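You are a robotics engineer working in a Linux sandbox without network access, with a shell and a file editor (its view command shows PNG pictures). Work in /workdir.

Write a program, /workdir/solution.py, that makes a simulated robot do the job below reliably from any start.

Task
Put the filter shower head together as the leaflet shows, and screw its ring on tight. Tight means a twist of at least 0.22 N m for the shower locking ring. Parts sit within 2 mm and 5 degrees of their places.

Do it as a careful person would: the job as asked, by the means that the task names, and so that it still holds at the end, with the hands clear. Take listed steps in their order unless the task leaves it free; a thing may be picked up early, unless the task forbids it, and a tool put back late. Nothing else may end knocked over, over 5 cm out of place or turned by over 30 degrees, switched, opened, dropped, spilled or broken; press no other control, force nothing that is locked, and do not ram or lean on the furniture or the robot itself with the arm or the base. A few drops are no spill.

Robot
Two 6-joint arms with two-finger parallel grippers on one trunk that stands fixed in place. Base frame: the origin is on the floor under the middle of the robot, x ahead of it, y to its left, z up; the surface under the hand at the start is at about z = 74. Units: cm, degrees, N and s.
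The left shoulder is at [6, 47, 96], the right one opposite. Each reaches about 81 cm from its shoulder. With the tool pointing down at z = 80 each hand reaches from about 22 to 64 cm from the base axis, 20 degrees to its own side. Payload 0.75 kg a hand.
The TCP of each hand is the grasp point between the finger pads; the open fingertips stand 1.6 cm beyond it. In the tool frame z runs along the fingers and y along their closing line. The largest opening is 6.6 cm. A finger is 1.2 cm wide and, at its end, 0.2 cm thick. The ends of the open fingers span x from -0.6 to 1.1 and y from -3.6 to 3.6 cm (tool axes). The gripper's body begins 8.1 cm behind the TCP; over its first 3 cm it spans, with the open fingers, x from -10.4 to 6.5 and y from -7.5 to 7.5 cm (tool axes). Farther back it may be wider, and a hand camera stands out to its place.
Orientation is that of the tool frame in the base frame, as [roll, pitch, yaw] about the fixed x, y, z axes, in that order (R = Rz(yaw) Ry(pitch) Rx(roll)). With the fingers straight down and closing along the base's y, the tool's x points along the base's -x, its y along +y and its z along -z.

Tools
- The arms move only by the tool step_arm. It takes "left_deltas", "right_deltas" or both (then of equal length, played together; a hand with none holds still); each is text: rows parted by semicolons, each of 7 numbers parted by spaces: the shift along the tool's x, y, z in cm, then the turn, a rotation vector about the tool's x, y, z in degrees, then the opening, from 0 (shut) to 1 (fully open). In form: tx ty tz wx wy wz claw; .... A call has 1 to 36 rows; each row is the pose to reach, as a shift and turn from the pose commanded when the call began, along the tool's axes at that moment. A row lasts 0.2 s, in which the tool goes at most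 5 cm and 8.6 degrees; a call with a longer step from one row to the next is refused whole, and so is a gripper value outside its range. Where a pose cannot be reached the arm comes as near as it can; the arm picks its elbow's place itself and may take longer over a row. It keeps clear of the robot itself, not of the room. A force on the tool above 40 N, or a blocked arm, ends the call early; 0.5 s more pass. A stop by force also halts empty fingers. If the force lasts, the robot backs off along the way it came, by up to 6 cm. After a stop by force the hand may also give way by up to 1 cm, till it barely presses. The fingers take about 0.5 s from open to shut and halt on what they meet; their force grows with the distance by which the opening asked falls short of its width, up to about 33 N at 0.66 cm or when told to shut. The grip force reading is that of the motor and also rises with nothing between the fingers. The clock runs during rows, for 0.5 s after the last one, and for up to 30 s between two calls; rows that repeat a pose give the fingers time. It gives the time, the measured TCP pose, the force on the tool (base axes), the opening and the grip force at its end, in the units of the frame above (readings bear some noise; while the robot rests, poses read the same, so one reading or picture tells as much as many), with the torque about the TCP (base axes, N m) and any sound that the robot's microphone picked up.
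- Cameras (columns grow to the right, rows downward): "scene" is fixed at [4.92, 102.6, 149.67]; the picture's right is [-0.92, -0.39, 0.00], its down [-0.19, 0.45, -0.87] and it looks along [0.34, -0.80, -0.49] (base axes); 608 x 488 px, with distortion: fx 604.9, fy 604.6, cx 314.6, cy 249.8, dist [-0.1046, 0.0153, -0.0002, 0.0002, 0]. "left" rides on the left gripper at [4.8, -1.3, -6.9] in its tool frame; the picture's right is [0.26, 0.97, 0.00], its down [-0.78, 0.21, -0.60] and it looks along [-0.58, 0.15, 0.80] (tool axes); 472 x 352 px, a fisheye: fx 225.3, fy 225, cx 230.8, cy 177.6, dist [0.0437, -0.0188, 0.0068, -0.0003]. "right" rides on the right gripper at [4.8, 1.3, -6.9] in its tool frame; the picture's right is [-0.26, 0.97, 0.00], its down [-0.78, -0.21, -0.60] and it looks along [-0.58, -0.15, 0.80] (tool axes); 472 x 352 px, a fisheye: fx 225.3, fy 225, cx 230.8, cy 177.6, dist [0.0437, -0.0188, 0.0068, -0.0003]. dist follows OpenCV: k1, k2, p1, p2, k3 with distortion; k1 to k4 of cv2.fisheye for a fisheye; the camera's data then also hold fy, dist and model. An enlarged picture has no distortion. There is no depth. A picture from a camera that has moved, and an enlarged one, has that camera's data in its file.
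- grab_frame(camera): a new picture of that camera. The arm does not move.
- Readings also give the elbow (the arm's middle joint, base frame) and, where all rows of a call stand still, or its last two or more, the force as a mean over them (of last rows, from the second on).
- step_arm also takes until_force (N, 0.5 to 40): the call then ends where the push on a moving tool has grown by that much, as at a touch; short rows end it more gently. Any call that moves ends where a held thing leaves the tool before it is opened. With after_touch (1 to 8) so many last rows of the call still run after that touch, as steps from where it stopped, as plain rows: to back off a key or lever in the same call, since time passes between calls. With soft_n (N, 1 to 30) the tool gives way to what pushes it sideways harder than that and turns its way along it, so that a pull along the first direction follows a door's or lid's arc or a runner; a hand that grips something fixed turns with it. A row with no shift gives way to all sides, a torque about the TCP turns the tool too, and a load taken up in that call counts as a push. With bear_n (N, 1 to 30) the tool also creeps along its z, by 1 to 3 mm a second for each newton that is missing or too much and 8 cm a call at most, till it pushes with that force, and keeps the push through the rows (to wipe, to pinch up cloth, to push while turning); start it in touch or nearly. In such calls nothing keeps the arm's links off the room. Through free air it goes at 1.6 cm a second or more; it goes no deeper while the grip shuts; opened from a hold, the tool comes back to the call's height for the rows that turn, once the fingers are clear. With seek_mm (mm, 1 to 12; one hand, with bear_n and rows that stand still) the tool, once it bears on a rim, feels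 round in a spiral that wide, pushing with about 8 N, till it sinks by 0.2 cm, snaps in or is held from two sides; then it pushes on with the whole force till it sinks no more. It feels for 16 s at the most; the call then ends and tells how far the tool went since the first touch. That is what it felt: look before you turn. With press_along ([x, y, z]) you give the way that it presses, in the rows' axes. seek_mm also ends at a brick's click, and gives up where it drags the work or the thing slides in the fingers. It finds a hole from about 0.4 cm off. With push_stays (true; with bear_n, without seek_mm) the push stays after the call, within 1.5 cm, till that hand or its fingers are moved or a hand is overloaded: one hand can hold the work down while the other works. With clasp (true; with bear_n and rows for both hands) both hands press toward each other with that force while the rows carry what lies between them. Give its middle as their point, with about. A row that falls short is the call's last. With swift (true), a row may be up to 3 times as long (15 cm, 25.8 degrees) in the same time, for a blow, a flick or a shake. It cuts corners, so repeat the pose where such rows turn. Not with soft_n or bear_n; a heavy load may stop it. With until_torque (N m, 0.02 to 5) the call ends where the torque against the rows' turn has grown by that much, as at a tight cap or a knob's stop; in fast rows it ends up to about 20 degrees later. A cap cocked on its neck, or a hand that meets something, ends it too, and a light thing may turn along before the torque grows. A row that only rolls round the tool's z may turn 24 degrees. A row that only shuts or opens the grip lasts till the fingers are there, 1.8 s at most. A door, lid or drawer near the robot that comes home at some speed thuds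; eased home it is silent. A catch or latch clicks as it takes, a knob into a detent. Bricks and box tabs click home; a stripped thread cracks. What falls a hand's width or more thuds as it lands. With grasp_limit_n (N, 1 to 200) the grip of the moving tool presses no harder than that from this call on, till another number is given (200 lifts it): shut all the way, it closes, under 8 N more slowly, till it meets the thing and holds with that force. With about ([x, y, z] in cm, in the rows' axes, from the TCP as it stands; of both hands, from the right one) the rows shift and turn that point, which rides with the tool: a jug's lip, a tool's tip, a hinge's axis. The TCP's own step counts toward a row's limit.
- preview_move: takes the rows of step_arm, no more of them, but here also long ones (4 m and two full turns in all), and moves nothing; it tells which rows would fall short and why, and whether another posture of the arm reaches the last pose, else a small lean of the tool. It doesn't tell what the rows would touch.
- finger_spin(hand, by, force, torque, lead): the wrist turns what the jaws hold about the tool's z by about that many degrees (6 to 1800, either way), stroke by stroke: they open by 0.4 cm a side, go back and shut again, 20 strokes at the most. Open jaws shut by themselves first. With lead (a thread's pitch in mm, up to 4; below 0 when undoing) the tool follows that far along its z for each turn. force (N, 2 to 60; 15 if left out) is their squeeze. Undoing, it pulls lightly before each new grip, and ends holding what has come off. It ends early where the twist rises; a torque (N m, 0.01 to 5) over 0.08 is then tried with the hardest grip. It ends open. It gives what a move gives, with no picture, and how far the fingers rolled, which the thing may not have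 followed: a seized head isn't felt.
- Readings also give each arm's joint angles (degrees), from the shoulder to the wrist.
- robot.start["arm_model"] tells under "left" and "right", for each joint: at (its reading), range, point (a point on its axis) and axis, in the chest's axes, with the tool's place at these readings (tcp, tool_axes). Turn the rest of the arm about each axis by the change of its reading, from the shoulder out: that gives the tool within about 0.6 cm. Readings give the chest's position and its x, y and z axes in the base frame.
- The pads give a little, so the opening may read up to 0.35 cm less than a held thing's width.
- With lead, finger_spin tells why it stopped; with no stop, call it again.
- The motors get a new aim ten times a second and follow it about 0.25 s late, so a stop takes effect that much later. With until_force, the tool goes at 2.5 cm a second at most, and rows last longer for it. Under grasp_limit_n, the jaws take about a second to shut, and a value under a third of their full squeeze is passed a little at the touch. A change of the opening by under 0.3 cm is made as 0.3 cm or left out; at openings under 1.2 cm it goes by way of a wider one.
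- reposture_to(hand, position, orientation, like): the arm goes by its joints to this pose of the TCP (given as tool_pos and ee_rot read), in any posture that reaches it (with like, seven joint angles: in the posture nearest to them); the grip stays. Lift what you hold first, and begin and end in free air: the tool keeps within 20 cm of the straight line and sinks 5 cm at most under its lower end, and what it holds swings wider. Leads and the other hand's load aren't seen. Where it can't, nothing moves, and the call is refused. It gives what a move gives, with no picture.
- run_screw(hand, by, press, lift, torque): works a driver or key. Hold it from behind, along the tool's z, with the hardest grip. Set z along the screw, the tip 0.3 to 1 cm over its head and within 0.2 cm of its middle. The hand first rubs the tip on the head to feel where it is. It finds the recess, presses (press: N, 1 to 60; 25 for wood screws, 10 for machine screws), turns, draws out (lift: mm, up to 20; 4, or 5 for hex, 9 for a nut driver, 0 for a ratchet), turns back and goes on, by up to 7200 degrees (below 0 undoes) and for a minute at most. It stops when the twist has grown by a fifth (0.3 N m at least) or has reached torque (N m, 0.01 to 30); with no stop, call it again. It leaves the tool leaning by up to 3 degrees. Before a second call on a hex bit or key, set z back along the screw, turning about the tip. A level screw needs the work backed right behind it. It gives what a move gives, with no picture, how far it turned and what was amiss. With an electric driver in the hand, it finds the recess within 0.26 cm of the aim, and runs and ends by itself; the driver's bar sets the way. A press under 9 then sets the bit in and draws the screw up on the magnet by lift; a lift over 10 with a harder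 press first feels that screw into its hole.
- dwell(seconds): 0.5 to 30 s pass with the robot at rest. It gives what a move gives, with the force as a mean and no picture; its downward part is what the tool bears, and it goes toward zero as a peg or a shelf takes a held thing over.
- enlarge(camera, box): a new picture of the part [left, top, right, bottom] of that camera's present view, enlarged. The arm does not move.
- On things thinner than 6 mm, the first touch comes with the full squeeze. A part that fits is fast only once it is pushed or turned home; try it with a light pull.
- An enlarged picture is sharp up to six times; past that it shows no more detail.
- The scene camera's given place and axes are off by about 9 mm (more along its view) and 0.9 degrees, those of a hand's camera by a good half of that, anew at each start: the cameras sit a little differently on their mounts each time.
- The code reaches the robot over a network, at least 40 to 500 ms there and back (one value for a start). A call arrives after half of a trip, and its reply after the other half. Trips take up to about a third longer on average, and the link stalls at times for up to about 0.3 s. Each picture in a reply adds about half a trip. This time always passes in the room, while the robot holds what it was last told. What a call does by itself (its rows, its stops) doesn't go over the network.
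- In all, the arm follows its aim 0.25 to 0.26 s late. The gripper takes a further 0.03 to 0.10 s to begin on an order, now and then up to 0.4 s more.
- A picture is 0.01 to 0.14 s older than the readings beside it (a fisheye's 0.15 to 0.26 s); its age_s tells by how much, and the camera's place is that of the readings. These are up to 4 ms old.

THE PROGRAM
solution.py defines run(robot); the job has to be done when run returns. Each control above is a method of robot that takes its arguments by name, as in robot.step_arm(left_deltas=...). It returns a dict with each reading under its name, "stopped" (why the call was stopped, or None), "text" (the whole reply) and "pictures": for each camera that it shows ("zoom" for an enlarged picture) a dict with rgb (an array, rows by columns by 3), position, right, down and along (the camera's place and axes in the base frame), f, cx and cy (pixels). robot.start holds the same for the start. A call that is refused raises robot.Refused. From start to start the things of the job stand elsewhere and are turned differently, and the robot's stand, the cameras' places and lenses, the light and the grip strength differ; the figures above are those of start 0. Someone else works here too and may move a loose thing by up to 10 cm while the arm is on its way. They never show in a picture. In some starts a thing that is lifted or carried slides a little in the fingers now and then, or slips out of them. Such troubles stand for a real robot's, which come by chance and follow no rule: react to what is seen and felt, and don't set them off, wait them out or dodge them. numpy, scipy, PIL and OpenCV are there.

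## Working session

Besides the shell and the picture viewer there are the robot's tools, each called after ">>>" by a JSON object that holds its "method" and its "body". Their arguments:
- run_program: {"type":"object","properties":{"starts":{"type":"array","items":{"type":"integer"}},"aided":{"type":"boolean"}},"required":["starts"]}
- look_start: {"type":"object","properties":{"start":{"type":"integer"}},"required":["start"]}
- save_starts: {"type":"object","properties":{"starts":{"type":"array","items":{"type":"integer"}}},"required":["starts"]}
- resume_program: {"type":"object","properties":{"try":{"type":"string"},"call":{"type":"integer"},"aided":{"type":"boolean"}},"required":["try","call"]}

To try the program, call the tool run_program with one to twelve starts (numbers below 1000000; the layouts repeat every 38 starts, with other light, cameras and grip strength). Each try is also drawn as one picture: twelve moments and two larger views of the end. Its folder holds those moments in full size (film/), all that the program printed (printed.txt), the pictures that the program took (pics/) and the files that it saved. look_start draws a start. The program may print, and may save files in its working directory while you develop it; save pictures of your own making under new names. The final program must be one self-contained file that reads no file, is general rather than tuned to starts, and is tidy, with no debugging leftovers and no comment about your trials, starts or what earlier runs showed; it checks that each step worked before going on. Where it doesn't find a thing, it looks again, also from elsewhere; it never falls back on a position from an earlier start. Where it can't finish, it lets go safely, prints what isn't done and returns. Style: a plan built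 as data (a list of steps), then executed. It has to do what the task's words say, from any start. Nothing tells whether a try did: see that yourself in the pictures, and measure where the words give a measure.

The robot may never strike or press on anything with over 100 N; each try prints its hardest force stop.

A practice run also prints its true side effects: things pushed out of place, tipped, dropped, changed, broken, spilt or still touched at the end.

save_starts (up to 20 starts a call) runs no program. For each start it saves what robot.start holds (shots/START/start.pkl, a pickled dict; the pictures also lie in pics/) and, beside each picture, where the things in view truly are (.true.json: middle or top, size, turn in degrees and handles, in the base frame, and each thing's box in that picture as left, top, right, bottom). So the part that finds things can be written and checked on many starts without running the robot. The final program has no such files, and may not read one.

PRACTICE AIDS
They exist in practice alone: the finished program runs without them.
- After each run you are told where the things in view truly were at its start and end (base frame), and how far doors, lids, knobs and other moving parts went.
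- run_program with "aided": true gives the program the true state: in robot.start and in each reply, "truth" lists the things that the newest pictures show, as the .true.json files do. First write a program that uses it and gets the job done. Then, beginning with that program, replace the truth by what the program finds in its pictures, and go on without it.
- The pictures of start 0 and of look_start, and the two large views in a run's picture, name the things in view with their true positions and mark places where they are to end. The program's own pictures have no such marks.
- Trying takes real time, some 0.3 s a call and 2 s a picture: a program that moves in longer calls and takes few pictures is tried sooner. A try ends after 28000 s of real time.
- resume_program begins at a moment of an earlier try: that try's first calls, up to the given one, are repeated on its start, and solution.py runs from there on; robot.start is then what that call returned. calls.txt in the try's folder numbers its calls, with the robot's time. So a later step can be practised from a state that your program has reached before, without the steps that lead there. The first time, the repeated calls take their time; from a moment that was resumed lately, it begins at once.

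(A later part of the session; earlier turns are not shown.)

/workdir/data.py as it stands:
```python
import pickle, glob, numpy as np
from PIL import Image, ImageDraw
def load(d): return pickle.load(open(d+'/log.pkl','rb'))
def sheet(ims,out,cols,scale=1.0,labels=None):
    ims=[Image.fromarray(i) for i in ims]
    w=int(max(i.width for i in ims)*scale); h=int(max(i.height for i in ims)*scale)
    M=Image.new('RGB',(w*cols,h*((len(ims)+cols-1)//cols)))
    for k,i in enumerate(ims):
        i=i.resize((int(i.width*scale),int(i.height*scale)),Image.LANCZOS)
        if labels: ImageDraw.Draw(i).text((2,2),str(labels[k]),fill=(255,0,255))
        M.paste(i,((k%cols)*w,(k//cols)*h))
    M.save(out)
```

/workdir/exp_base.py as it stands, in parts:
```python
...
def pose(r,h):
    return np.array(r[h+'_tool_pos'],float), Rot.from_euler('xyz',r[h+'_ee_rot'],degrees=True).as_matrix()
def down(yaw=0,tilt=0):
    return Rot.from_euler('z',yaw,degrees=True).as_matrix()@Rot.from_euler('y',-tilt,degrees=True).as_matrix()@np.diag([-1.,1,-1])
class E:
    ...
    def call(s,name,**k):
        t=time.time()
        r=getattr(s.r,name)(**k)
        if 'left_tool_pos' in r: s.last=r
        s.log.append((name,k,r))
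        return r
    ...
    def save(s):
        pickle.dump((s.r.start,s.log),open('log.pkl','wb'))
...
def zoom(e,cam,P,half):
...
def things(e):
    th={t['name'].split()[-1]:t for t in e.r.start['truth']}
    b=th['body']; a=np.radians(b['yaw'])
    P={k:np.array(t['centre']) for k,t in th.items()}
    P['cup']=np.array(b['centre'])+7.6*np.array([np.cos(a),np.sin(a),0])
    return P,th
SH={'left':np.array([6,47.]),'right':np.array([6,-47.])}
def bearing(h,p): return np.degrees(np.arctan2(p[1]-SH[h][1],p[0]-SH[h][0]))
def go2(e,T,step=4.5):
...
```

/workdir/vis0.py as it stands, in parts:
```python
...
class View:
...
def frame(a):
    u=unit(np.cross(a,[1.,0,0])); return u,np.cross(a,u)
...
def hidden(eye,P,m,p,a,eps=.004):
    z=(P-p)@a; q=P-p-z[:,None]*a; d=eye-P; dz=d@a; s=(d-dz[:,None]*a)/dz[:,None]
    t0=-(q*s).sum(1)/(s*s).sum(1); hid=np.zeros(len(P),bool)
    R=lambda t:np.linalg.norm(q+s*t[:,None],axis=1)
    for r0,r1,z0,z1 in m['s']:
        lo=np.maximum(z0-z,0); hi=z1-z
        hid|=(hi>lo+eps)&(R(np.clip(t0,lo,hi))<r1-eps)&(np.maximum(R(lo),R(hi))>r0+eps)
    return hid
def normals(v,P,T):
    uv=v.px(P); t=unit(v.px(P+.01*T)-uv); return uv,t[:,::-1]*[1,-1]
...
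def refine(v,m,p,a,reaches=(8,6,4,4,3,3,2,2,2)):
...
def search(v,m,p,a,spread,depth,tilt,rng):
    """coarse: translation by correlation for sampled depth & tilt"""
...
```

View /tmp/m2.png

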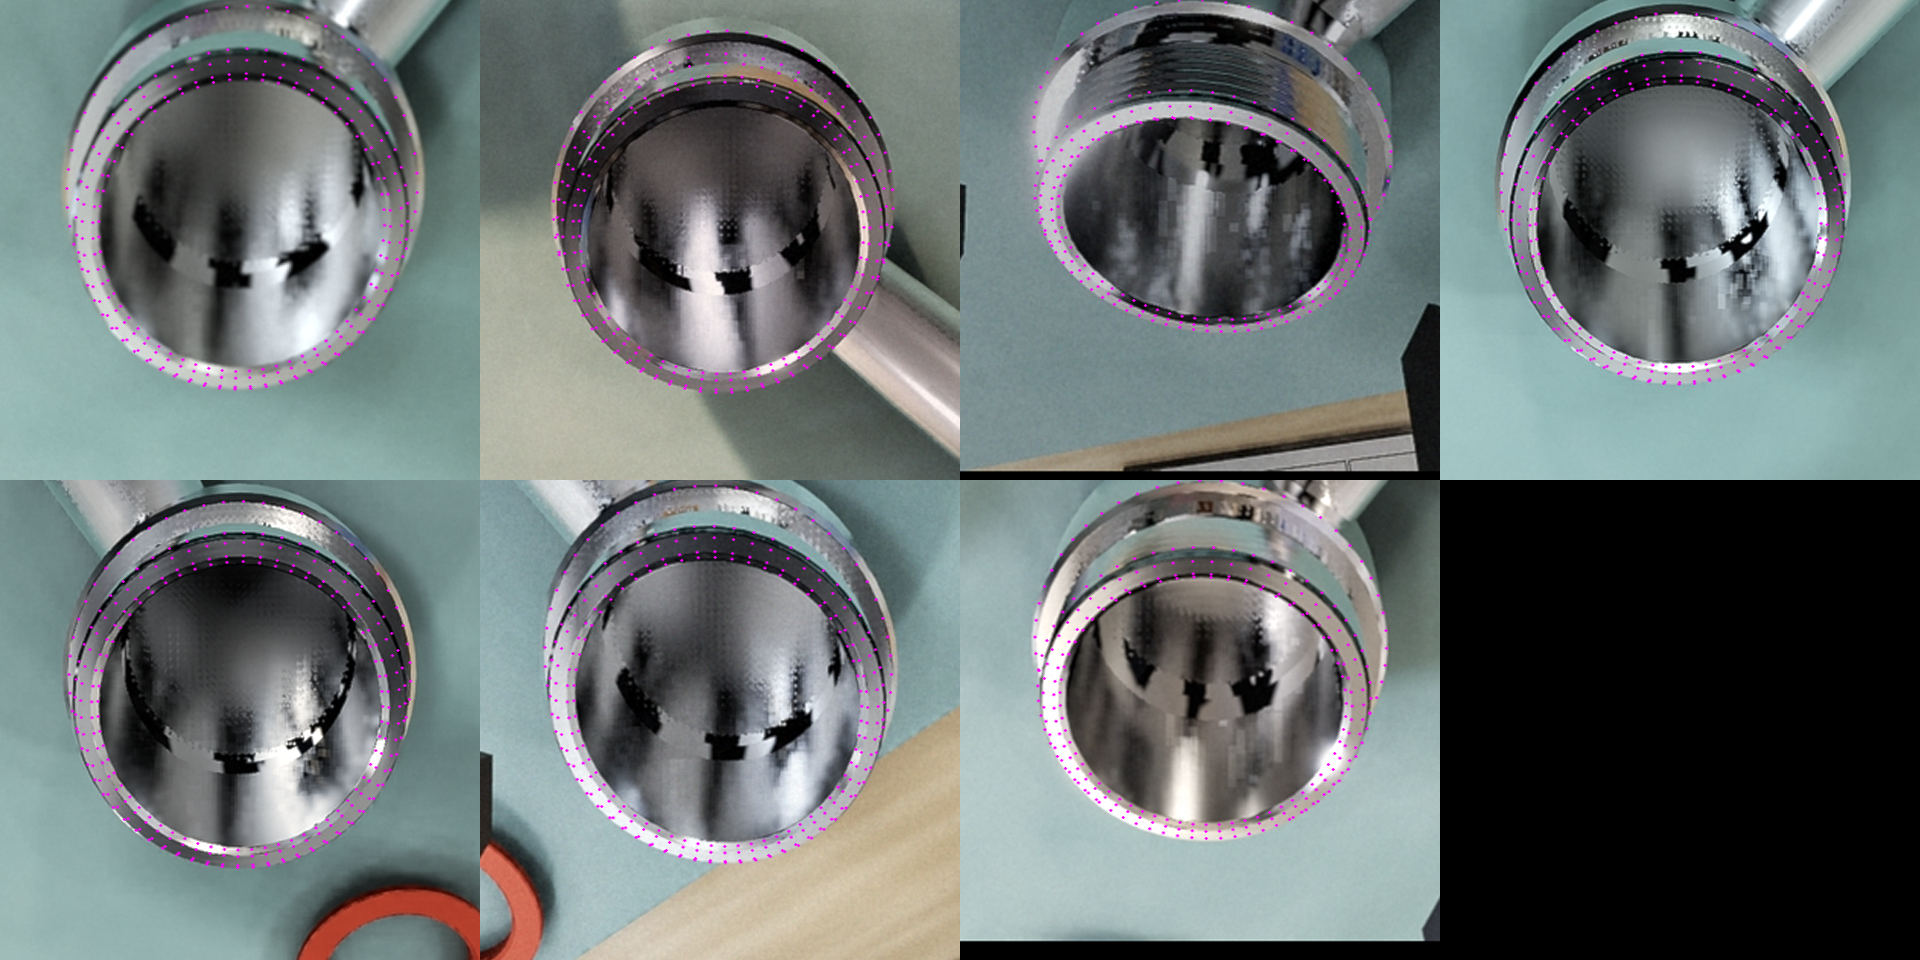

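```bash
cd /workdir; cat > t2.py <<'EOF'
from data import *; from vis0 import *; import json
res=pickle.load(open('fits.pkl','rb'))
res=[r for r in res if not (r['s']==9 and r['w']=='filter')]
good={8:['strainer','filter','plate','ring'],7:['strainer','filter','seal','plate'],10:['strainer','filter','seal','plate','ring','cup']}
for s in good:
    st,log=load(f'runs/004_start{s}')
    th={t['name'].split()[-1]:t for t in st['truth']}
    Z=[r for n,k,r in log if n=='enlarge']
    for w,r in zip(['strainer','filter','seal','plate','ring','cup'],Z):
        if w not in good[s]: continue
        t=th['body' if w=='cup' else w]; c=np.array(t['centre'])
        if w=='cup': a=np.radians(t['yaw']); c=c+7.6*np.array([np.cos(a),np.sin(a),0])
        v=View(r['pictures']['zoom']); m=SH[w]
        cand=search(v,m,c-m['mid']*UP,UP,3.5,np.arange(-3,3.1,1.5),[15,30] if t['tilt'] else [],None)
        p,a,q=max((refine(v,m,p,a) for _,p,a in cand[:8]),key=lambda o:o[2])
        print(s,w,round(q,2),(p+m['mid']*a-c).round(2),np.degrees(np.arcsin(a[:2])).round(1),round(np.linalg.norm(p-v.eye)/np.linalg.norm(c-m['mid']*UP-v.eye),3))
        if q>.35: res.append(dict(s=s,w=w,h='scene',p=p,a=a,c=c,tilt=t['tilt'],pic=r['pictures']['zoom']))
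pickle.dump(res,open('fits2.pkl','wb'))
EOF
python3 t2.py
cat > t3.py <<'EOF'
from data import *; from vis0 import *
import sys
def rzmap(res,w,m,zr):
    rs=np.arange(.2,3.0,.01); zs=np.arange(zr[0],zr[1],.02); acc=np.zeros((len(zs),len(rs))); cnt=acc+1e-3
    for f in res:
        if f['w']!=w: continue
        v=View(f['pic']); p,a,q=refine(v,m,f['p'],f['a']); f['p'],f['a']=p,a
        u,x=frame(a); t=np.arange(48)*2*np.pi/48
        rad=np.outer(np.cos(t),u)+np.outer(np.sin(t),x); tan=np.cross(a,rad)
        shr=dict(s=[(r0+.06 if r0 else 0,r1-.06,z0,z1-.05) for r0,r1,z0,z1 in m['s']])
        for i,z in enumerate(zs):
            P=(p+rs[:,None,None]*rad+z*a).reshape(-1,3); T=np.tile(tan,(len(rs),1))
            uv,n=normals(v,P,T); ok=~hidden(v.eye,P,shr,p,a)
            J=v.at(v.J,uv.reshape(len(rs),48,2)).reshape(-1,3)
            e=np.sqrt(np.maximum(0,J[:,0]*(n[:,0]**2-n[:,1]**2)+J[:,1]*2*n[:,0]*n[:,1]))
            e=e/(e+6)*(3 if f['h']=='scene' else 1)
            acc[i]+=(e*ok).reshape(len(rs),48).sum(1); cnt[i]+=ok.reshape(len(rs),48).sum(1)*(3 if f['h']=='scene' else 1)
    M=acc/(cnt+cnt.max()*.1)
    mx=cv2.dilate(M,np.ones((11,7)))
    pk=sorted([(round(M[i,j],2),round(rs[j],2),round(zs[i],2)) for i,j in zip(*np.nonzero((M==mx)&(M>.2)))],reverse=True)
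    print(w,[tuple(map(float,x)) for x in pk[:14]])
    im=cv2.applyColorMap(np.uint8(np.clip(M/M.max(),0,1)*255)[::-1],cv2.COLORMAP_INFERNO)[...,::-1]
    return cv2.resize(im,None,fx=1.5,fy=3)
if __name__=='__main__':
    res=pickle.load(open('fits2.pkl','rb'))
    Z=dict(strainer=(-.8,1.8),filter=(-2.5,1.3),seal=(-1.1,.3),plate=(-.8,1.5),ring=(-2.3,.3),cup=(-4.2,.3))
    sheet([rzmap(res,w,SH[w],Z[w]) for w in SH],'/tmp/m1.png',3,1)
EOF
time python3 t3.py
```

```text
8 strainer 0.59 [ 0.88 -1.9  -1.17] [0.1 1. ] 1.025
8 filter 0.59 [ 0.71 -0.81 -0.59] [0.3 0.4] 1.012
8 plate 0.51 [ 0.76 -0.79 -0.52] [0.3 0.6] 1.011
8 ring 0.51 [-0.35  1.53  1.21] [0.2 0.6] 0.976
7 strainer 0.6 [-0.55  1.02 -2.06] [-28.3   0.5] 1.029
7 filter 0.67 [-0.5   0.84 -1.84] [0.3 0.7] 1.017
7 seal 0.53 [-1.07 -1.09  0.6 ] [0.1 0.5] 0.982
7 plate 0.63 [-0.43  0.64 -1.45] [0.1 0.7] 1.017
10 strainer 0.54 [ 1.91  1.78 -1.6 ] [-0.1 -1. ] 1.027
10 filter 0.62 [ 1.71  0.81 -0.94] [ 0.2 -0.4] 1.014
10 seal 0.53 [ 0.18 -2.24  0.53] [0.7 1. ] 0.984
10 plate 0.53 [ 1.8   1.37 -0.95] [ 0.1 -0.8] 1.015
10 ring 0.53 [ 0.57 -1.96  0.4 ] [0.4 0.1] 0.986
10 cup 0.43 [ 0.99 -1.3   0.04] [-0.5  0.5] 0.994
strainer [(0.51, 2.1, -0.04), (0.44, 0.51, 1.32), (0.4, 2.1, -0.42), (0.38, 0.38, 1.46), (0.33, 1.83, 0.02), (0.27, 1.74, 0.26), (0.27, 1.6, 0.02), (0.26, 1.2, 0.0), (0.25, 1.69, 0.3), (0.25, 1.61, 0.44), (0.25, 1.5, 0.02), (0.24, 1.31, 0.02), (0.24, 1.13, 0.16), (0.24, 1.01, 0.04)]
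filter [(0.58, 0.71, 0.86), (0.56, 0.69, 0.02), (0.52, 2.1, -0.02), (0.45, 2.1, -2.16), (0.43, 0.61, 0.96), (0.27, 2.14, -1.74), (0.27, 2.12, -0.68), (0.26, 2.14, -0.88), (0.26, 2.14, -1.02), (0.25, 2.15, -1.48), (0.25, 2.13, -1.28), (0.24, 2.14, -0.44), (0.22, 2.04, -1.08), (0.21, 2.25, -0.54)]
seal [(0.63, 2.47, -0.2), (0.59, 2.45, -0.02), (0.56, 1.77, -0.06), (0.53, 1.72, -0.62), (0.38, 2.17, -0.6), (0.2, 2.0, -0.88)]
plate [(0.57, 2.55, -0.02), (0.52, 2.55, -0.28), (0.32, 2.49, -0.64), (0.31, 0.69, 0.0), (0.3, 0.71, 0.98), (0.3, 0.61, -0.06), (0.29, 2.36, -0.4), (0.29, 2.02, 0.04), (0.26, 1.62, 0.04), (0.26, 0.64, 0.92), (0.25, 2.73, -0.48), (0.25, 1.8, 0.04), (0.24, 1.21, 0.04), (0.23, 2.15, -0.8)]
ring [(0.46, 2.07, -0.02), (0.42, 2.81, 0.0), (0.41, 2.45, -1.76), (0.39, 2.79, -0.4), (0.36, 2.85, -1.88), (0.34, 2.87, -0.26), (0.33, 2.6, -2.1), (0.32, 2.32, -1.44), (0.31, 2.15, -0.28), (0.25, 2.76, -1.94)]
cup [(0.5, 2.12, -0.08), (0.43, 2.81, -1.42), (0.42, 2.49, -0.14), (0.42, 2.22, -0.0), (0.39, 2.8, -1.28), (0.37, 2.46, -0.42), (0.37, 2.46, -0.54), (0.34, 2.43, -1.16), (0.34, 2.29, -0.2), (0.33, 2.89, -1.38), (0.33, 2.52, -1.1), (0.32, 2.8, -1.06), (0.32, 2.55, -0.88), (0.31, 2.5, -1.44)]
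real	1m11.335s
user	1m9.878s
sys	0m0.378s
```

View /tmp/m1.png

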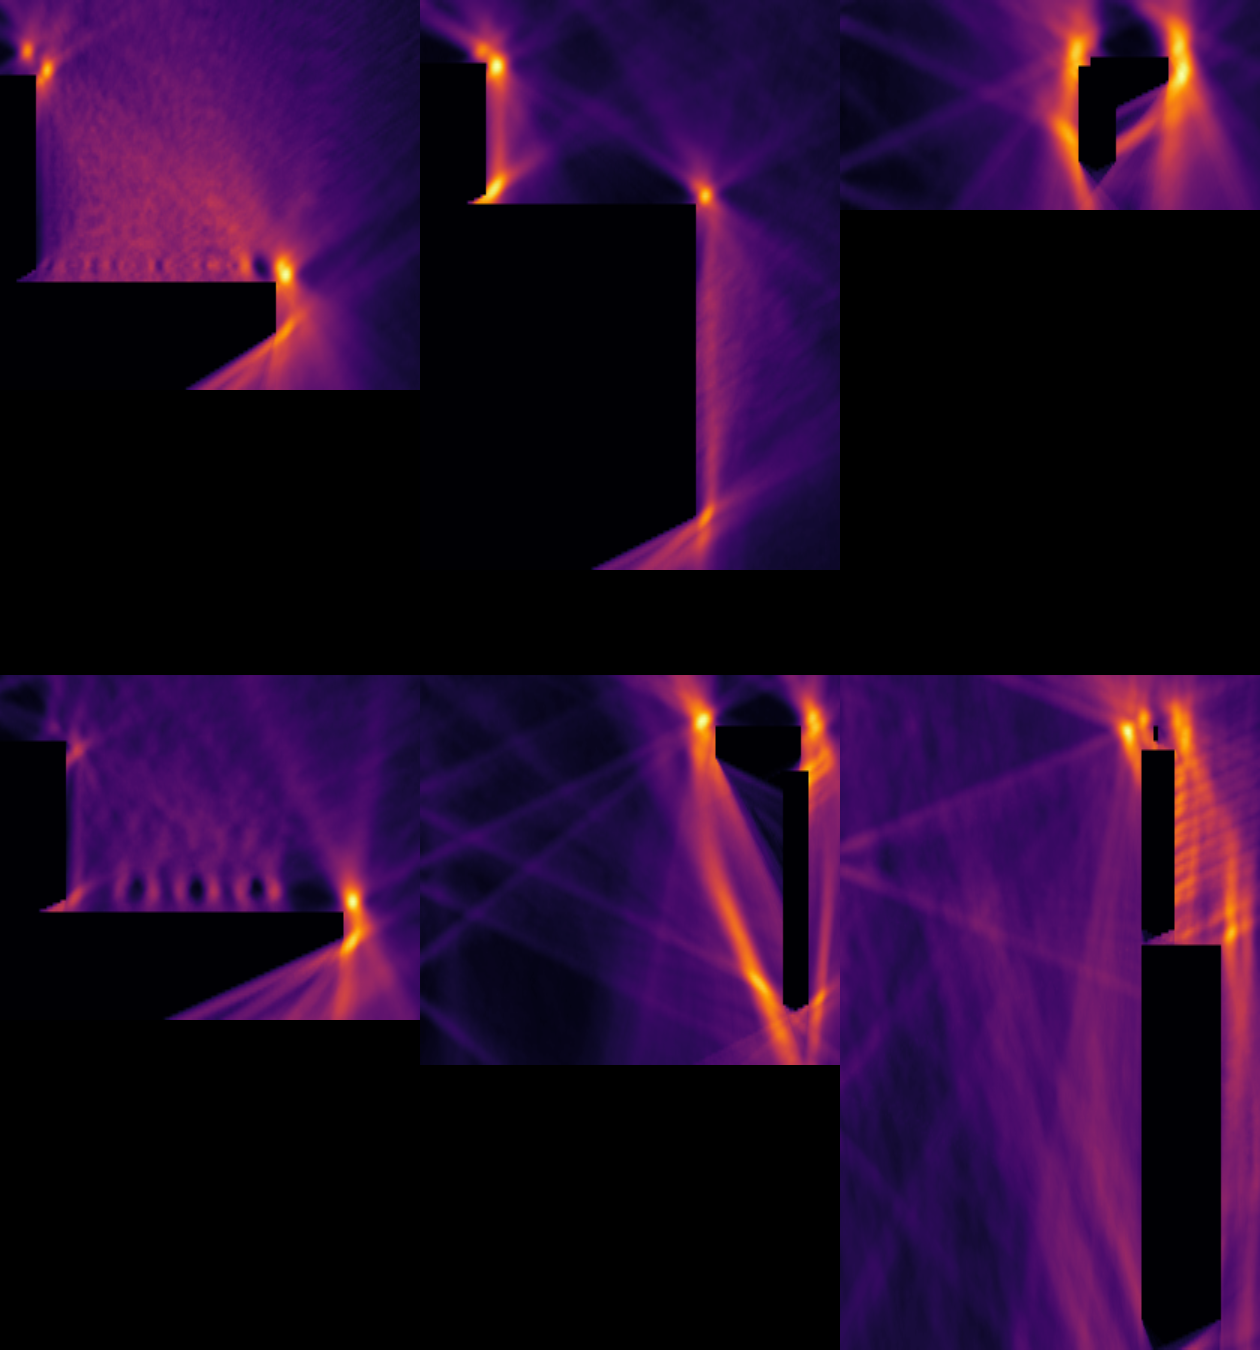

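```bash
cd /workdir; cat exp_base.py > solution.py; cat >> solution.py <<'EOF'
import builtins
def run(robot):
    global print
    print=lambda *a:None
    e=E(robot); t=time.time()
    P,th=things(e); h='right'
    cmd=list(pose(robot.start,h)); rec=[]
    def to(p,R,step=4.5,hold=1,g=1,n=None):
        d=cmd[1].T@(p-cmd[0]); w=Rot.from_matrix(cmd[1].T@R).as_rotvec(degrees=True)
        n=n or int(max(1,np.ceil(np.linalg.norm(d)/step),np.ceil(np.linalg.norm(w)/8)))
        r=e.call('step_arm',right_deltas=';'.join(' '.join('%.4f'%v for v in np.r_[d*min(1,i/n),w*min(1,i/n),g]) for i in range(1,n+1+hold)))
        cmd[:]=[np.array(p),R]; e.log[-1][1]['cmd']=list(cmd)
    go2(e,{'left':([28,36,100],down(0))})
    for g in [1,.5,.15]:
        to(np.array([36,-13,100.]),down(0),g=g,hold=3); e.call('enlarge',camera=h,box=[120,60,340,260])
    p=P['plate']+[0,0,8]; b=bearing(h,p); R=down(b); rad=np.array([np.cos(np.radians(b)),np.sin(np.radians(b)),0]); tan=np.cross([0,0,1],rad); up=np.array([0,0,1.])
    to(p+3*up,R); 
    seq=[0*up,-up,-2*up]+[-2*up+tan*x for x in (.3,.6,.9,.6,.3,0,-.3,-.6)]+[-2*up+rad*x for x in (0,.3,.6,.9,.6,.3,0,-.3,-.6)]+[up*x for x in (-1.5,-1,-.5,0,1,0.5,0,-.5,-1,-2,-3)]
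    for s in seq:
        to(p+s,R); zoom(e,h,P['plate'],4.2)
    e.call('dwell',seconds=3); e.log[-1][1]['cmd']=list(cmd); zoom(e,h,P['plate'],4.2)
    for a,ax in [(2,rad),(0,rad),(-2,rad),(0,rad),(2,tan),(0,tan),(-2,tan),(0,tan),(40,up),(0,up),(-40,up),(0,up)]:
        to(p-2*up,Rot.from_rotvec(a*ax,degrees=True).as_matrix()@R); zoom(e,h,P['plate'],4.2)
    builtins.print(time.time()-t)
    e.save()
EOF
```

```text
(no output)
```

>>> {"method": "run_program", "body": {"starts": [3,5,15,4], "aided": true}}

```text
start 3: the program ran to its end; ended at 69 s after 96 calls; force stops 0; side effects: none; picture: runs/006_start3/film.png
truly, at the start (base frame, cm): hand shower body middle [49.9, 7.2, 77.5], turned -66.0 degrees; mesh strainer middle [38.1, 2.2, 76.1], turned -134.0 degrees; bead filter middle [61.0, 4.9, 76.8], turned -172.0 degrees; shower seal middle [48.1, -14.0, 75.6], turned -4.0 degrees; spray plate middle [41.1, -17.7, 76.1], turned 176.0 degrees; shower locking ring middle [45.3, -7.1, 76.2], turned -91.0 degrees; green work board middle [51.9, 0.2, 74.6], turned -91.0 degrees
truly, at the end (base frame, cm): hand shower body middle [49.9, 7.2, 77.5], turned -66.0 degrees; mesh strainer middle [38.1, 2.2, 76.1], turned -134.0 degrees; bead filter middle [61.0, 4.9, 76.8], turned -172.0 degrees; shower seal middle [48.1, -14.0, 75.6], turned -4.0 degrees; spray plate middle [41.1, -17.7, 76.1], turned 176.0 degrees; shower locking ring middle [45.3, -7.1, 76.2], turned -91.0 degrees; green work board middle [51.9, 0.2, 74.6], turned -91.0 degrees; boat funnel middle [49.5, 63.5, 76.2], turned -90.0 degrees; shower head leaflet middle [79.9, 5.1, 87.3], turned -93.0 degrees; funnel crown middle [41.5, 71.1, 74.6], turned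 -90.0 degrees
271.9689874649048

start 5: the program ran to its end; ended at 101 s after 96 calls; force stops 0; side effects: none; picture: runs/006_start5/film.png
truly, at the start (base frame, cm): hand shower body middle [35.7, 18.5, 77.5], turned -84.0 degrees; mesh strainer middle [51.3, 7.7, 76.1], turned -174.0 degrees; bead filter middle [49.4, 22.0, 76.8], turned 169.0 degrees; shower seal middle [29.0, -21.2, 74.4], turned -73.0 degrees; spray plate middle [35.4, -8.5, 76.1], turned 166.0 degrees; shower locking ring middle [45.2, -2.9, 76.2], turned -79.0 degrees; green work board middle [39.8, 7.5, 74.6], turned -86.0 degrees; shower head leaflet middle [69.0, 5.2, 87.3], turned -94.0 degrees; boat funnel middle [39.5, 68.5, 76.2], turned -90.0 degrees
truly, at the end (base frame, cm): hand shower body middle [35.7, 18.5, 77.5], turned -84.0 degrees; mesh strainer middle [51.3, 7.7, 76.1], turned -174.0 degrees; bead filter middle [49.4, 22.0, 76.8], turned 169.0 degrees; shower seal middle [29.0, -21.2, 74.4], turned -73.0 degrees; spray plate middle [35.4, -8.5, 76.1], turned 166.0 degrees; shower locking ring middle [45.2, -2.9, 76.2], turned -79.0 degrees; green work board middle [39.8, 7.5, 74.6], turned -86.0 degrees; shower head leaflet middle [69.0, 5.2, 87.3], turned -94.0 degrees; boat funnel middle [39.5, 68.5, 76.2], turned -90.0 degrees
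351.5217635631561

start 15: the program ran to its end; ended at 95 s after 96 calls; force stops 0; side effects: none; picture: runs/006_start15/film.png
truly, at the start (base frame, cm): hand shower body middle [42.3, 10.2, 77.5], turned -61.0 degrees; mesh strainer middle [58.6, 1.4, 76.1], turned 99.0 degrees; bead filter middle [31.4, -2.2, 76.8], turned 8.0 degrees; shower seal middle [33.3, -26.5, 74.4], turned -91.0 degrees; spray plate middle [47.5, -17.7, 76.1], turned -110.0 degrees; shower locking ring middle [39.0, -4.5, 76.2], turned -86.0 degrees; green work board middle [45.0, 3.5, 74.6], turned -86.0 degrees
truly, at the end (base frame, cm): hand shower body middle [42.3, 10.2, 77.5], turned -61.0 degrees; mesh strainer middle [58.6, 1.4, 76.1], turned 99.0 degrees; bead filter middle [31.4, -2.2, 76.8], turned 8.0 degrees; shower seal middle [33.3, -26.5, 74.4], turned -91.0 degrees; spray plate middle [47.5, -17.7, 76.1], turned -110.0 degrees; shower locking ring middle [39.0, -4.5, 76.2], turned -86.0 degrees; green work board middle [45.0, 3.5, 74.6], turned -86.0 degrees; shower head leaflet middle [74.6, 0.3, 87.3], turned -95.0 degrees; boat funnel middle [44.5, 63.5, 76.2], turned -90.0 degrees; boat funnel middle [44.5, 69.0, 76.2], turned -90.0 degrees; funnel crown middle [36.5, 71.1, 74.6], turned -90.0 degrees
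335.242160320282

start 4: the program ran to its end; ended at 69 s after 96 calls; force stops 0; side effects: none; picture: runs/006_start4/film.png
truly, at the start (base frame, cm): hand shower body middle [33.0, 6.8, 77.5], turned 52.0 degrees; mesh strainer middle [53.9, 10.9, 76.1], turned 5.0 degrees; bead filter middle [54.3, -5.7, 76.8], turned -4.0 degrees; shower seal middle [29.2, -19.0, 75.6], turned 69.0 degrees; spray plate middle [47.6, -20.4, 76.1], turned -84.0 degrees; shower locking ring middle [38.7, -12.1, 76.2], turned -14.0 degrees; green work board middle [40.5, -3.0, 74.6], turned -90.0 degrees; shower head leaflet middle [70.7, -1.9, 87.3], turned -91.0 degrees
truly, at the end (base frame, cm): hand shower body middle [33.0, 6.8, 77.5], turned 52.0 degrees; mesh strainer middle [53.9, 10.9, 76.1], turned 5.0 degrees; bead filter middle [54.3, -5.7, 76.8], turned -4.0 degrees; shower seal middle [29.2, -19.0, 75.6], turned 69.0 degrees; spray plate middle [47.6, -20.4, 76.1], turned -84.0 degrees; shower locking ring middle [38.7, -12.1, 76.2], turned -14.0 degrees; green work board middle [40.5, -3.0, 74.6], turned -90.0 degrees; shower head leaflet middle [70.7, -1.9, 87.3], turned -91.0 degrees; boat funnel middle [39.5, 58.5, 76.2], turned -90.0 degrees; boat funnel middle [39.5, 64.0, 76.2], turned -90.0 degrees; funnel crown middle [31.5, 66.1, 74.6], turned -90.0 degrees; upper deck middle [48.5, 65.0, 75.0], turned -90.0 degrees; funnel crown middle [31.5, 72.3, 74.6], turned -90.0 degrees; wheelhouse middle [39.5, 71.5, 75.2], turned -80.0 degrees
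273.24144315719604
```

```bash
cd /workdir; cat > kin0.py <<'EOF'
import numpy as np
from scipy.spatial.transform import Rotation as Rot
SHO={'left':np.array([6,47.,96]),'right':np.array([6,-47.,96])}
L1,L2,L3=30.594,30.0,20.0
TOOL=np.array([[0,0,1.],[0,1,0],[-1,0,0]])
def ik(h,p,R):
    w=p-L3*R[:,2]-SHO[h]; d=np.linalg.norm(w); b=np.arctan2(w[1],w[0]); el=np.arcsin(w[2]/d)
    a1=np.arccos(np.clip((L1**2+d*d-L2**2)/(2*L1*d),-1,1)); a2=np.arccos(np.clip((L2**2+d*d-L1**2)/(2*L2*d),-1,1))
    F=Rot.from_euler('ZY',[b,a2-el]).as_matrix().T@R@TOOL.T
    q4=np.arctan2(F[1,0],-F[2,0]); q5=np.arccos(F[0,0]); q6=np.arctan2(F[0,1],F[0,2])
    return np.degrees([b,np.pi/2-el-a1-np.radians(11.31),a1+a2+np.radians(11.31),q4,q5,q6])
def fk(h,q):
    b,q2,q3,q4,q5,q6=np.radians(q)
    U=Rot.from_euler('ZY',[b,q2+np.radians(11.31)]).as_matrix(); F=Rot.from_euler('ZY',[b,q2+q3-np.pi/2]).as_matrix()
    R=F@Rot.from_euler('XYX',[q4,q5,q6]).as_matrix()@TOOL
    return SHO[h]+L1*U[:,2]+L2*F[:,0]+L3*R[:,2],R
EOF
cat > t4.py <<'EOF'
from data import *; from vis0 import *; from kin0 import *; import sys
np.set_printoptions(linewidth=200,suppress=True,formatter={'float':'{:6.2f}'.format})
def pose(r,h): return np.array(r[h+'_tool_pos'],float), Rot.from_euler('xyz',r[h+'_ee_rot'],degrees=True).as_matrix()
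s=int(sys.argv[1]); st,log=load(f'runs/006_start{s}'); h='right'; m=SH['plate']
c=[np.array(t['centre']) for t in st['truth'] if t['name']=='spray plate'][0]
p=None; qp=None
for n,k,r in log[7:]:
    if 'cmd' in k:
        pm,Rm=pose(r,h); qm=ik(h,pm,Rm); qc=ik(h,*k['cmd']); 
        if qp is None: print(qm,r[h+'_joint angles'],fk(h,qm)[0]-pm); qp=qc
        b=np.radians(qc[0]); B=Rot.from_euler('z',-b).as_matrix()
        line=f'dq{qc-qp} e{qm-qc} p{B@(pm-k["cmd"][0])}'; qp=qc
    elif n=='enlarge':
        v=View(r['pictures']['zoom'])
        if p is None: _,p,a=search(v,m,c,UP,3,np.arange(-2,2.1,.5),[],None)[0]; p,a,q=refine(v,m,p,a); p0=p
        p,a,q=refine(v,m,p,a,(12,12,8,8,6,4,4,3,3,2,2,2,2,2,2))
        print(line,'vis',B@(p-p0),np.degrees(B@a)[:2])
EOF
python3 t4.py 5; python3 t4.py 4
```

```text
[ 52.46  30.75  80.14   0.22  68.21  -0.12] [52.5, 30.9, 0.0, 80.0, 0.3, 68.2, -0.2] [  0.00   0.00   0.00]
dq[  0.00   2.48   1.90   0.00  -4.38  -0.00] e[ -0.13  -0.48  -0.84   0.22   0.41  -0.10] p[  0.44  -0.04   0.80] vis [ -0.00   0.00   0.00] [  1.19   1.00]
dq[  0.00   0.91   0.50  -0.00  -1.41   0.00] e[ -0.14  -0.74  -0.61   0.23   0.45  -0.11] p[  0.36  -0.05   0.91] vis [  0.03  -0.00   0.03] [  1.11   0.97]
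dq[  0.00   0.95   0.43  -0.00  -1.38   0.00] e[ -0.11  -0.84  -0.36   0.35   0.30  -0.25] p[  0.31   0.01   0.88] vis [  0.09   0.02   0.03] [  1.07   0.94]
dq[  0.35   0.00  -0.00   0.00   0.00   0.35] e[ -0.22  -0.85  -0.06   0.35   0.12  -0.56] p[  0.20  -0.09   0.75] vis [  0.10  -0.00   0.00] [  1.08   1.02]
dq[  0.35   0.00  -0.01   0.00   0.00   0.35] e[ -0.18  -0.81  -0.02   0.34   0.12  -0.52] p[  0.16  -0.05   0.69] vis [  0.12   0.01   0.03] [  1.05   1.10]
dq[  0.35   0.01  -0.01   0.00   0.01   0.35] e[ -0.24  -0.71  -0.04   0.34   0.15  -0.57] p[  0.14  -0.10   0.62] vis [  0.13  -0.00   0.05] [  1.04   1.16]
dq[ -0.35  -0.01   0.01   0.00  -0.01  -0.35] e[  0.10  -0.68  -0.03   0.34   0.11  -0.23] p[  0.14   0.19   0.59] vis [  0.14   0.01   0.04] [  1.05   1.17]
dq[ -0.35  -0.00   0.01   0.00  -0.00  -0.35] e[ -0.02  -0.65  -0.08   0.34   0.13  -0.16] p[  0.16   0.08   0.59] vis [  0.12   0.03  -0.00] [  1.04   1.08]
dq[ -0.35  -0.00   0.00  -0.00  -0.00  -0.35] e[ -0.02  -0.60  -0.11   0.34   0.11  -0.15] p[  0.17   0.09   0.56] vis [  0.12   0.04   0.02] [  1.03   1.00]
dq[ -0.35   0.00  -0.00   0.00   0.00  -0.35] e[  0.05  -0.59  -0.08   0.35   0.18  -0.19] p[  0.13   0.15   0.54] vis [  0.11   0.05   0.01] [  0.99   0.89]
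dq[ -0.35   0.00  -0.01   0.00   0.00  -0.35] e[  0.04  -0.52  -0.08   0.35   0.11  -0.20] p[  0.14   0.14   0.48] vis [  0.11   0.05   0.03] [  0.98   0.80]
dq[  0.71  -0.01   0.01  -0.00  -0.01   0.71] e[ -0.15  -0.50  -0.08   0.35   0.08  -0.48] p[  0.14  -0.02   0.46] vis [  0.11   0.04   0.03] [  0.98   0.90]
dq[ -0.00   0.51  -0.96   0.00   0.44  -0.00] e[ -0.13  -0.64   0.18   0.35  -0.14  -0.46] p[  0.09  -0.00   0.46] vis [  0.11   0.03   0.05] [  1.03   0.94]
dq[  0.00   0.52  -0.97   0.00   0.45   0.00] e[ -0.13  -0.70   0.30   0.35  -0.20  -0.46] p[  0.06  -0.00   0.46] vis [  0.12   0.03   0.06] [  1.13   0.96]
dq[ -0.00   0.53  -0.98  -0.00   0.45  -0.00] e[ -0.11  -0.90   0.41   0.34  -0.10  -0.44] p[  0.01   0.01   0.59] vis [  0.13   0.03   0.05] [  1.15   0.98]
dq[  0.00  -0.53   0.98   0.00  -0.45   0.00] e[ -0.12  -0.37  -0.59   0.34   0.36  -0.45] p[  0.31   0.01   0.59] vis [  0.13   0.02   0.06] [  1.12   0.93]
dq[ -0.00  -0.52   0.97  -0.00  -0.45  -0.00] e[ -0.15   0.20  -0.49   0.34   0.39  -0.48] p[  0.11  -0.03   0.05] vis [  0.12   0.05   0.02] [  1.06   0.95]
dq[  0.00  -0.51   0.96  -0.00  -0.44   0.00] e[ -0.16   0.66  -0.59   0.34   0.43  -0.49] p[  0.05  -0.03  -0.29] vis [  0.15   0.03   0.03] [  0.95   0.93]
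dq[  0.00  -0.51   0.95   0.00  -0.44  -0.00] e[ -0.14   1.10  -0.31   0.34   0.31  -0.47] p[ -0.19  -0.01  -0.78] vis [  0.16   0.05  -0.00] [  0.95   0.84]
dq[ -0.00  -0.51   0.93  -0.00  -0.43  -0.00] e[ -0.17   1.48  -0.63   0.34   0.45  -0.50] p[ -0.14  -0.04  -0.95] vis [  0.20   0.07  -0.03] [  0.95   0.85]
dq[  0.00   0.54  -2.09   0.00   1.55  -0.00] e[ -0.16   0.92   0.13   0.34   0.06  -0.48] p[ -0.32  -0.03  -0.83] vis [  0.16   0.06  -0.00] [  0.90   0.87]
dq[  0.00  -0.47  -0.22  -0.00   0.69   0.00] e[ -0.11   1.36   0.25   0.33  -0.11  -0.44] p[ -0.43   0.01  -1.26] vis [  0.16   0.05   0.00] [  0.90   0.95]
dq[  0.00  -0.46  -0.24   0.00   0.70  -0.00] e[ -0.13   1.56   0.46   0.33  -0.31  -0.45] p[ -0.52  -0.01  -1.52] vis [  0.11   0.05  -0.02] [  0.92   0.87]
dq[  0.00  -0.45  -0.26   0.00   0.71  -0.00] e[ -0.12   1.54   0.48   0.33  -0.42  -0.44] p[ -0.48  -0.00  -1.52] vis [  0.12   0.04   0.00] [  0.95   0.90]
dq[  0.00  -0.87  -0.57  -0.00   1.43   0.00] e[ -0.12   1.46   0.42   0.32  -0.27  -0.43] p[ -0.44   0.00  -1.42] vis [  0.06   0.03   0.02] [  1.00   0.91]
dq[  0.00   0.43   0.29   0.00  -0.72   0.00] e[ -0.10   0.99  -0.04   0.33   0.24  -0.41] p[ -0.27   0.02  -0.82] vis [  0.06   0.03   0.02] [  1.06   0.90]
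dq[  0.00   0.44   0.27   0.00  -0.71  -0.00] e[ -0.12   0.54  -0.37   0.33   0.22  -0.43] p[  0.02   0.00  -0.29] vis [  0.08   0.03   0.01] [  1.05   0.90]
dq[  0.00   0.45   0.26  -0.00  -0.71   0.00] e[ -0.12   0.05  -0.52   0.34   0.27  -0.44] p[  0.20   0.00   0.20] vis [  0.07   0.01   0.01] [  1.07   0.93]
dq[  0.00   0.46   0.24   0.00  -0.70   0.00] e[ -0.13  -0.41  -0.68   0.34   0.39  -0.46] p[  0.36  -0.00   0.66] vis [  0.07   0.03   0.03] [  1.06   0.88]
dq[  0.00   0.95   0.43  -0.00  -1.38   0.00] e[ -0.13  -0.63  -0.56   0.35   0.29  -0.47] p[  0.38  -0.01   0.79] vis [  0.11   0.02   0.02] [  1.11   0.95]
dq[  0.00   0.99   0.37   0.00  -1.35  -0.00] e[ -0.14  -0.57  -0.72   0.35   0.39  -0.38] p[  0.45  -0.01   0.81] vis [  0.12   0.03   0.06] [  1.00   1.00]
dq[  0.00   0.00   0.00   0.00   0.00   0.00] e[ -0.14  -0.52  -0.50   0.35   0.22  -0.39] p[  0.36  -0.01   0.67] vis [  0.15   0.05   0.05] [  0.94   0.90]
dq[ -0.83  -0.97  -0.38   2.30   1.39  -1.96] e[  0.06   0.46  -0.07   0.02  -0.59  -0.03] p[  0.13   0.06  -0.36] vis [  0.13   0.11   0.04] [  0.96   0.83]
dq[  0.83  -0.02   0.01  -2.30  -0.04   1.96] e[ -0.15   0.46   0.01   0.11  -0.37  -0.38] p[  0.01  -0.09  -0.39] vis [  0.17   0.05   0.02] [  0.91   0.93]
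dq[  0.83   0.02  -0.01  -2.30   0.04   1.96] e[ -0.08   0.42  -0.02   0.00  -0.02  -0.35] p[ -0.09  -0.07  -0.35] vis [  0.14  -0.01   0.04] [  0.94   1.08]
dq[ -0.83  -0.02   0.01   2.30  -0.04  -1.96] e[  0.06   0.48  -0.19  -0.11   0.21   0.15] p[ -0.08   0.02  -0.32] vis [  0.17   0.03   0.03] [  0.90   0.97]
dq[  0.00   1.22  -2.24   0.00   3.02  -0.00] e[  0.05  -0.73   0.63  -0.11  -0.60   0.13] p[  0.01   0.01   0.33] vis [  0.11   0.03   0.04] [  1.02   0.98]
dq[  0.00  -1.22   2.24  -0.00  -3.02   0.00] e[  0.01   0.50  -0.54   0.00   0.14   0.14] p[  0.16   0.01  -0.18] vis [  0.14   0.04   0.01] [  1.02   0.98]
dq[ -0.00  -1.17   2.19   0.00  -3.02  -0.00] e[ -0.01   1.40  -0.34   0.12   0.24   0.07] p[ -0.22   0.03  -1.03] vis [  0.19   0.06  -0.02] [  1.00   0.85]
dq[  0.00   1.17  -2.19  -0.00   3.02   0.00] e[  0.04   0.27   0.27   0.00  -0.04   0.17] p[ -0.22   0.04  -0.35] vis [  0.14   0.04  -0.01] [  0.97   0.95]
dq[  0.00   0.00   0.00   0.00   0.00 -40.00] e[  0.08   0.21   0.16  -0.13  -0.08   0.78] p[ -0.12   0.03  -0.25] vis [  0.04   0.19   0.01] [  1.24  -0.30]
dq[  0.00   0.00   0.00   0.00   0.00  40.00] e[ -0.05   0.16   0.20  -0.00  -0.17  -0.12] p[ -0.11  -0.04  -0.23] vis [  0.14   0.06   0.01] [  0.89   0.91]
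dq[  0.00   0.00   0.00   0.00   0.00  40.00] e[ -0.01   0.20   0.06   0.04   0.09  -0.10] p[ -0.12   0.01  -0.20] vis [  0.10  -0.14  -0.02] [  1.55   1.95]
dq[  0.00   0.00   0.00   0.00   0.00 -40.00] e[  0.08   0.19   0.03   0.00   0.19   0.41] p[ -0.13   0.07  -0.17] vis [  0.16   0.02   0.03] [  0.93   0.98]
[ 32.89  32.31  78.59   0.21  69.21   0.11] [32.9, 32.4, 0.0, 78.4, 0.2, 69.2, 0.1] [  0.00   0.00   0.00]
dq[  0.00   2.40   1.94   0.00  -4.34  -0.00] e[  0.26  -0.72  -0.12   0.22  -0.16   0.16] p[  0.27   0.29   0.68] vis [  0.00  -0.00  -0.00] [  0.60   1.87]
dq[  0.00   0.88   0.51  -0.00  -1.39   0.00] e[  0.27  -0.73  -0.21   0.22  -0.06   0.17] p[  0.30   0.31   0.73] vis [  0.02   0.00   0.00] [  0.57   1.88]
dq[  0.00   0.92   0.44  -0.00  -1.36  -0.00] e[  0.25  -0.48  -0.46   0.22   0.04   0.14] p[  0.37   0.28   0.63] vis [  0.05   0.03   0.05] [  0.50   1.91]
dq[  0.35   0.00  -0.00   0.00   0.00   0.35] e[  0.05  -0.42  -0.52   0.22   0.13  -0.16] p[  0.36   0.11   0.60] vis [  0.07   0.07   0.02] [  0.51   1.92]
dq[  0.35   0.00  -0.01  -0.00   0.00   0.35] e[  0.04  -0.44  -0.32   0.22  -0.04  -0.17] p[  0.31   0.10   0.53] vis [  0.10   0.07   0.03] [  0.55   2.03]
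dq[  0.35   0.01  -0.01  -0.00   0.01   0.35] e[ -0.03  -0.44  -0.28   0.21  -0.09  -0.23] p[  0.30   0.04   0.51] vis [  0.11   0.03   0.04] [  0.47   2.05]
dq[ -0.35  -0.01   0.01   0.00  -0.01  -0.35] e[  0.25  -0.39  -0.35   0.21   0.04   0.15] p[  0.29   0.28   0.50] vis [  0.13   0.04   0.02] [  0.52   2.12]
dq[ -0.35  -0.00   0.01   0.00  -0.00  -0.35] e[  0.22  -0.36  -0.35   0.22   0.00   0.02] p[  0.29   0.26   0.47] vis [  0.08   0.05   0.02] [  0.49   2.00]
dq[ -0.35  -0.00   0.00  -0.00  -0.00  -0.35] e[  0.30  -0.33  -0.30   0.22   0.04   0.09] p[  0.25   0.33   0.43] vis [  0.06   0.05   0.02] [  0.42   1.90]
dq[ -0.35   0.00  -0.00   0.00   0.00  -0.35] e[  0.33  -0.33  -0.22   0.23  -0.05   0.12] p[  0.22   0.36   0.39] vis [  0.02   0.07   0.02] [  0.44   1.82]
dq[ -0.35   0.00  -0.01   0.00   0.00  -0.35] e[  0.21  -0.31  -0.20   0.23   0.01   0.10] p[  0.19   0.25   0.36] vis [ -0.00   0.09   0.02] [  0.40   1.69]
dq[  0.70  -0.01   0.01  -0.00  -0.01   0.70] e[ -0.11  -0.31  -0.19   0.23  -0.01  -0.32] p[  0.19  -0.02   0.35] vis [  0.05   0.05   0.02] [  0.45   1.80]
dq[  0.00   0.53  -0.99   0.00   0.46   0.00] e[ -0.10  -0.62   0.45   0.23  -0.13  -0.31] p[ -0.07  -0.02   0.33] vis [  0.03   0.06   0.03] [  0.47   1.73]
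dq[  0.00   0.54  -1.01  -0.00   0.47   0.00] e[ -0.05  -0.52   0.22   0.23   0.00  -0.26] p[ -0.00   0.02   0.35] vis [  0.03   0.03   0.03] [  0.59   1.84]
dq[ -0.00   0.54  -1.02   0.00   0.48  -0.00] e[ -0.06  -0.56   0.52   0.23  -0.26  -0.36] p[ -0.08   0.02   0.25] vis [  0.05   0.01   0.06] [  0.66   1.78]
dq[  0.00  -0.54   1.02  -0.00  -0.48   0.00] e[ -0.05   0.03  -0.35   0.23   0.02  -0.25] p[  0.19   0.03   0.14] vis [  0.02   0.00   0.05] [  0.66   1.75]
dq[ -0.00  -0.54   1.01   0.00  -0.47  -0.00] e[ -0.04   0.53  -0.62   0.23   0.19  -0.25] p[  0.17   0.03  -0.17] vis [  0.06   0.05   0.06] [  0.54   1.75]
dq[  0.00  -0.53   0.99  -0.00  -0.46  -0.00] e[ -0.01   1.08  -0.52   0.23   0.14  -0.22] p[ -0.01   0.06  -0.69] vis [  0.07   0.17   0.03] [  0.38   1.68]
dq[  0.00  -0.53   0.98   0.00  -0.45   0.00] e[  0.05   1.50  -0.48   0.23   0.09  -0.16] p[ -0.12   0.11  -1.06] vis [  0.08   0.17   0.03] [  0.28   1.61]
dq[ -0.00  -0.52   0.97  -0.00  -0.45  -0.00] e[  0.05   1.87  -0.45   0.23   0.19  -0.16] p[ -0.26   0.11  -1.38] vis [  0.12   0.23   0.02] [  0.41   1.57]
dq[  0.00   0.58  -2.16   0.00   1.58  -0.00] e[  0.07   1.23   0.97   0.23  -0.41  -0.13] p[ -0.75   0.13  -1.50] vis [  0.11   0.20   0.02] [  0.28   1.64]
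dq[  0.00  -0.46  -0.23   0.00   0.69  -0.00] e[  0.11   1.66   0.61   0.22  -0.27  -0.09] p[ -0.67   0.16  -1.70] vis [  0.10   0.20   0.05] [  0.33   1.60]
dq[  0.00  -0.45  -0.25   0.00   0.69   0.00] e[  0.11   1.83   0.56   0.22  -0.18  -0.09] p[ -0.69   0.17  -1.82] vis [  0.11   0.19   0.06] [  0.36   1.58]
dq[  0.00  -0.44  -0.26   0.00   0.70  -0.00] e[  0.10   1.91   0.51   0.22  -0.22  -0.10] p[ -0.65   0.15  -1.87] vis [  0.08   0.18   0.05] [  0.33   1.52]
dq[  0.00  -0.84  -0.58  -0.00   1.42   0.00] e[  0.09   1.94   0.41   0.22  -0.14  -0.10] p[ -0.58   0.15  -1.85] vis [  0.05   0.16   0.06] [  0.40   1.51]
dq[  0.00   0.42   0.30  -0.00  -0.71   0.00] e[  0.07   1.45   0.10   0.22   0.25  -0.12] p[ -0.45   0.13  -1.29] vis [  0.03   0.14   0.06] [  0.38   1.56]
dq[  0.00   0.43   0.28   0.00  -0.71  -0.00] e[  0.06   0.98  -0.11   0.22   0.03  -0.13] p[ -0.16   0.12  -0.79] vis [  0.01   0.10  -0.00] [  0.48   1.69]
dq[  0.00   0.44   0.26  -0.00  -0.70   0.00] e[  0.09   0.57  -0.34   0.22   0.07  -0.11] p[  0.05   0.15  -0.33] vis [  0.02   0.06   0.03] [  0.45   1.70]
dq[  0.00   0.45   0.25  -0.00  -0.69  -0.00] e[  0.06   0.09  -0.29   0.22   0.00  -0.15] p[  0.15   0.12   0.06] vis [  0.03   0.04   0.01] [  0.51   1.78]
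dq[  0.00   0.92   0.44  -0.00  -1.36  -0.00] e[  0.05  -0.54  -0.43   0.23   0.07  -0.16] p[  0.36   0.12   0.67] vis [  0.04   0.06   0.02] [  0.43   1.84]
dq[  0.00   0.96   0.37  -0.00  -1.33   0.00] e[  0.07  -0.54  -0.45   0.23   0.10  -0.15] p[  0.38   0.13   0.68] vis [  0.10   0.09   0.02] [  0.36   1.80]
dq[  0.00   0.00   0.00   0.00   0.00   0.00] e[  0.08  -0.40  -0.38   0.23   0.08  -0.14] p[  0.30   0.14   0.52] vis [  0.07   0.08   0.04] [  0.37   1.83]
dq[ -0.81  -0.94  -0.38   2.27   1.37  -1.88] e[  0.15   0.55  -0.02   0.32   0.28  -0.19] p[ -0.22   0.23  -0.46] vis [  0.09   0.18   0.02] [  0.21   1.64]
dq[  0.81  -0.02   0.01  -2.27  -0.04   1.88] e[ -0.12   0.57  -0.08   0.56   0.02  -0.49] p[ -0.10   0.07  -0.45] vis [  0.08   0.12   0.03] [  0.32   1.81]
dq[  0.81   0.02  -0.01  -2.27   0.04   1.88] e[ -0.10   0.57  -0.12   0.69   0.03  -0.53] p[ -0.08   0.13  -0.44] vis [  0.07   0.13   0.04] [  0.51   1.78]
dq[ -0.81  -0.02   0.01   2.27  -0.04  -1.88] e[  0.25   0.56  -0.11   0.11  -0.05  -0.01] p[ -0.05   0.25  -0.43] vis [  0.09   0.11   0.03] [  0.30   1.80]
dq[  0.00   1.26  -2.32   0.00   3.07   0.00] e[  0.18  -0.68   0.73   0.44  -0.45  -0.21] p[ -0.11   0.29   0.25] vis [  0.08   0.10   0.06] [  0.46   1.69]
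dq[ -0.00  -1.26   2.32  -0.00  -3.07  -0.00] e[  0.14   0.52  -0.69   0.45   0.37  -0.28] p[  0.15   0.26  -0.13] vis [ -0.05   0.07  -0.17] [  0.40   1.79]
dq[  0.00  -1.20   2.27   0.00  -3.06   0.00] e[  0.10   1.69  -0.84   0.58   0.55  -0.30] p[ -0.11   0.26  -1.07] vis [  0.12   0.14   0.00] [  0.22   1.86]
dq[  0.00   1.20  -2.27  -0.00   3.06  -0.00] e[  0.14   0.49   0.49   0.46  -0.29  -0.18] p[ -0.32   0.26  -0.65] vis [  0.11   0.15   0.05] [  0.30   1.76]
dq[  0.00   0.00   0.00   0.00   0.00 -40.00] e[  0.10   0.53   0.13   0.56   0.15  -0.17] p[ -0.26   0.26  -0.51] vis [  0.14   0.18  -0.25] [  0.60   3.95]
dq[  0.00   0.00   0.00   0.00   0.00  40.00] e[  0.05   0.46   0.03   0.45   0.01  -0.37] p[ -0.13   0.18  -0.41] vis [  0.09   0.12   0.04] [  0.30   1.69]
dq[  0.00   0.00   0.00   0.00   0.00  40.00] e[  0.09   0.49  -0.06   0.50   0.12  -0.75] p[ -0.12   0.23  -0.39] vis [  0.15   0.03  -0.38] [ -1.80  -5.03]
dq[  0.00   0.00   0.00   0.00   0.00 -40.00] e[  0.06   0.48  -0.09   0.34   0.21   0.10] p[ -0.14   0.16  -0.37] vis [  0.07   0.16   0.05] [  0.31   1.65]
```

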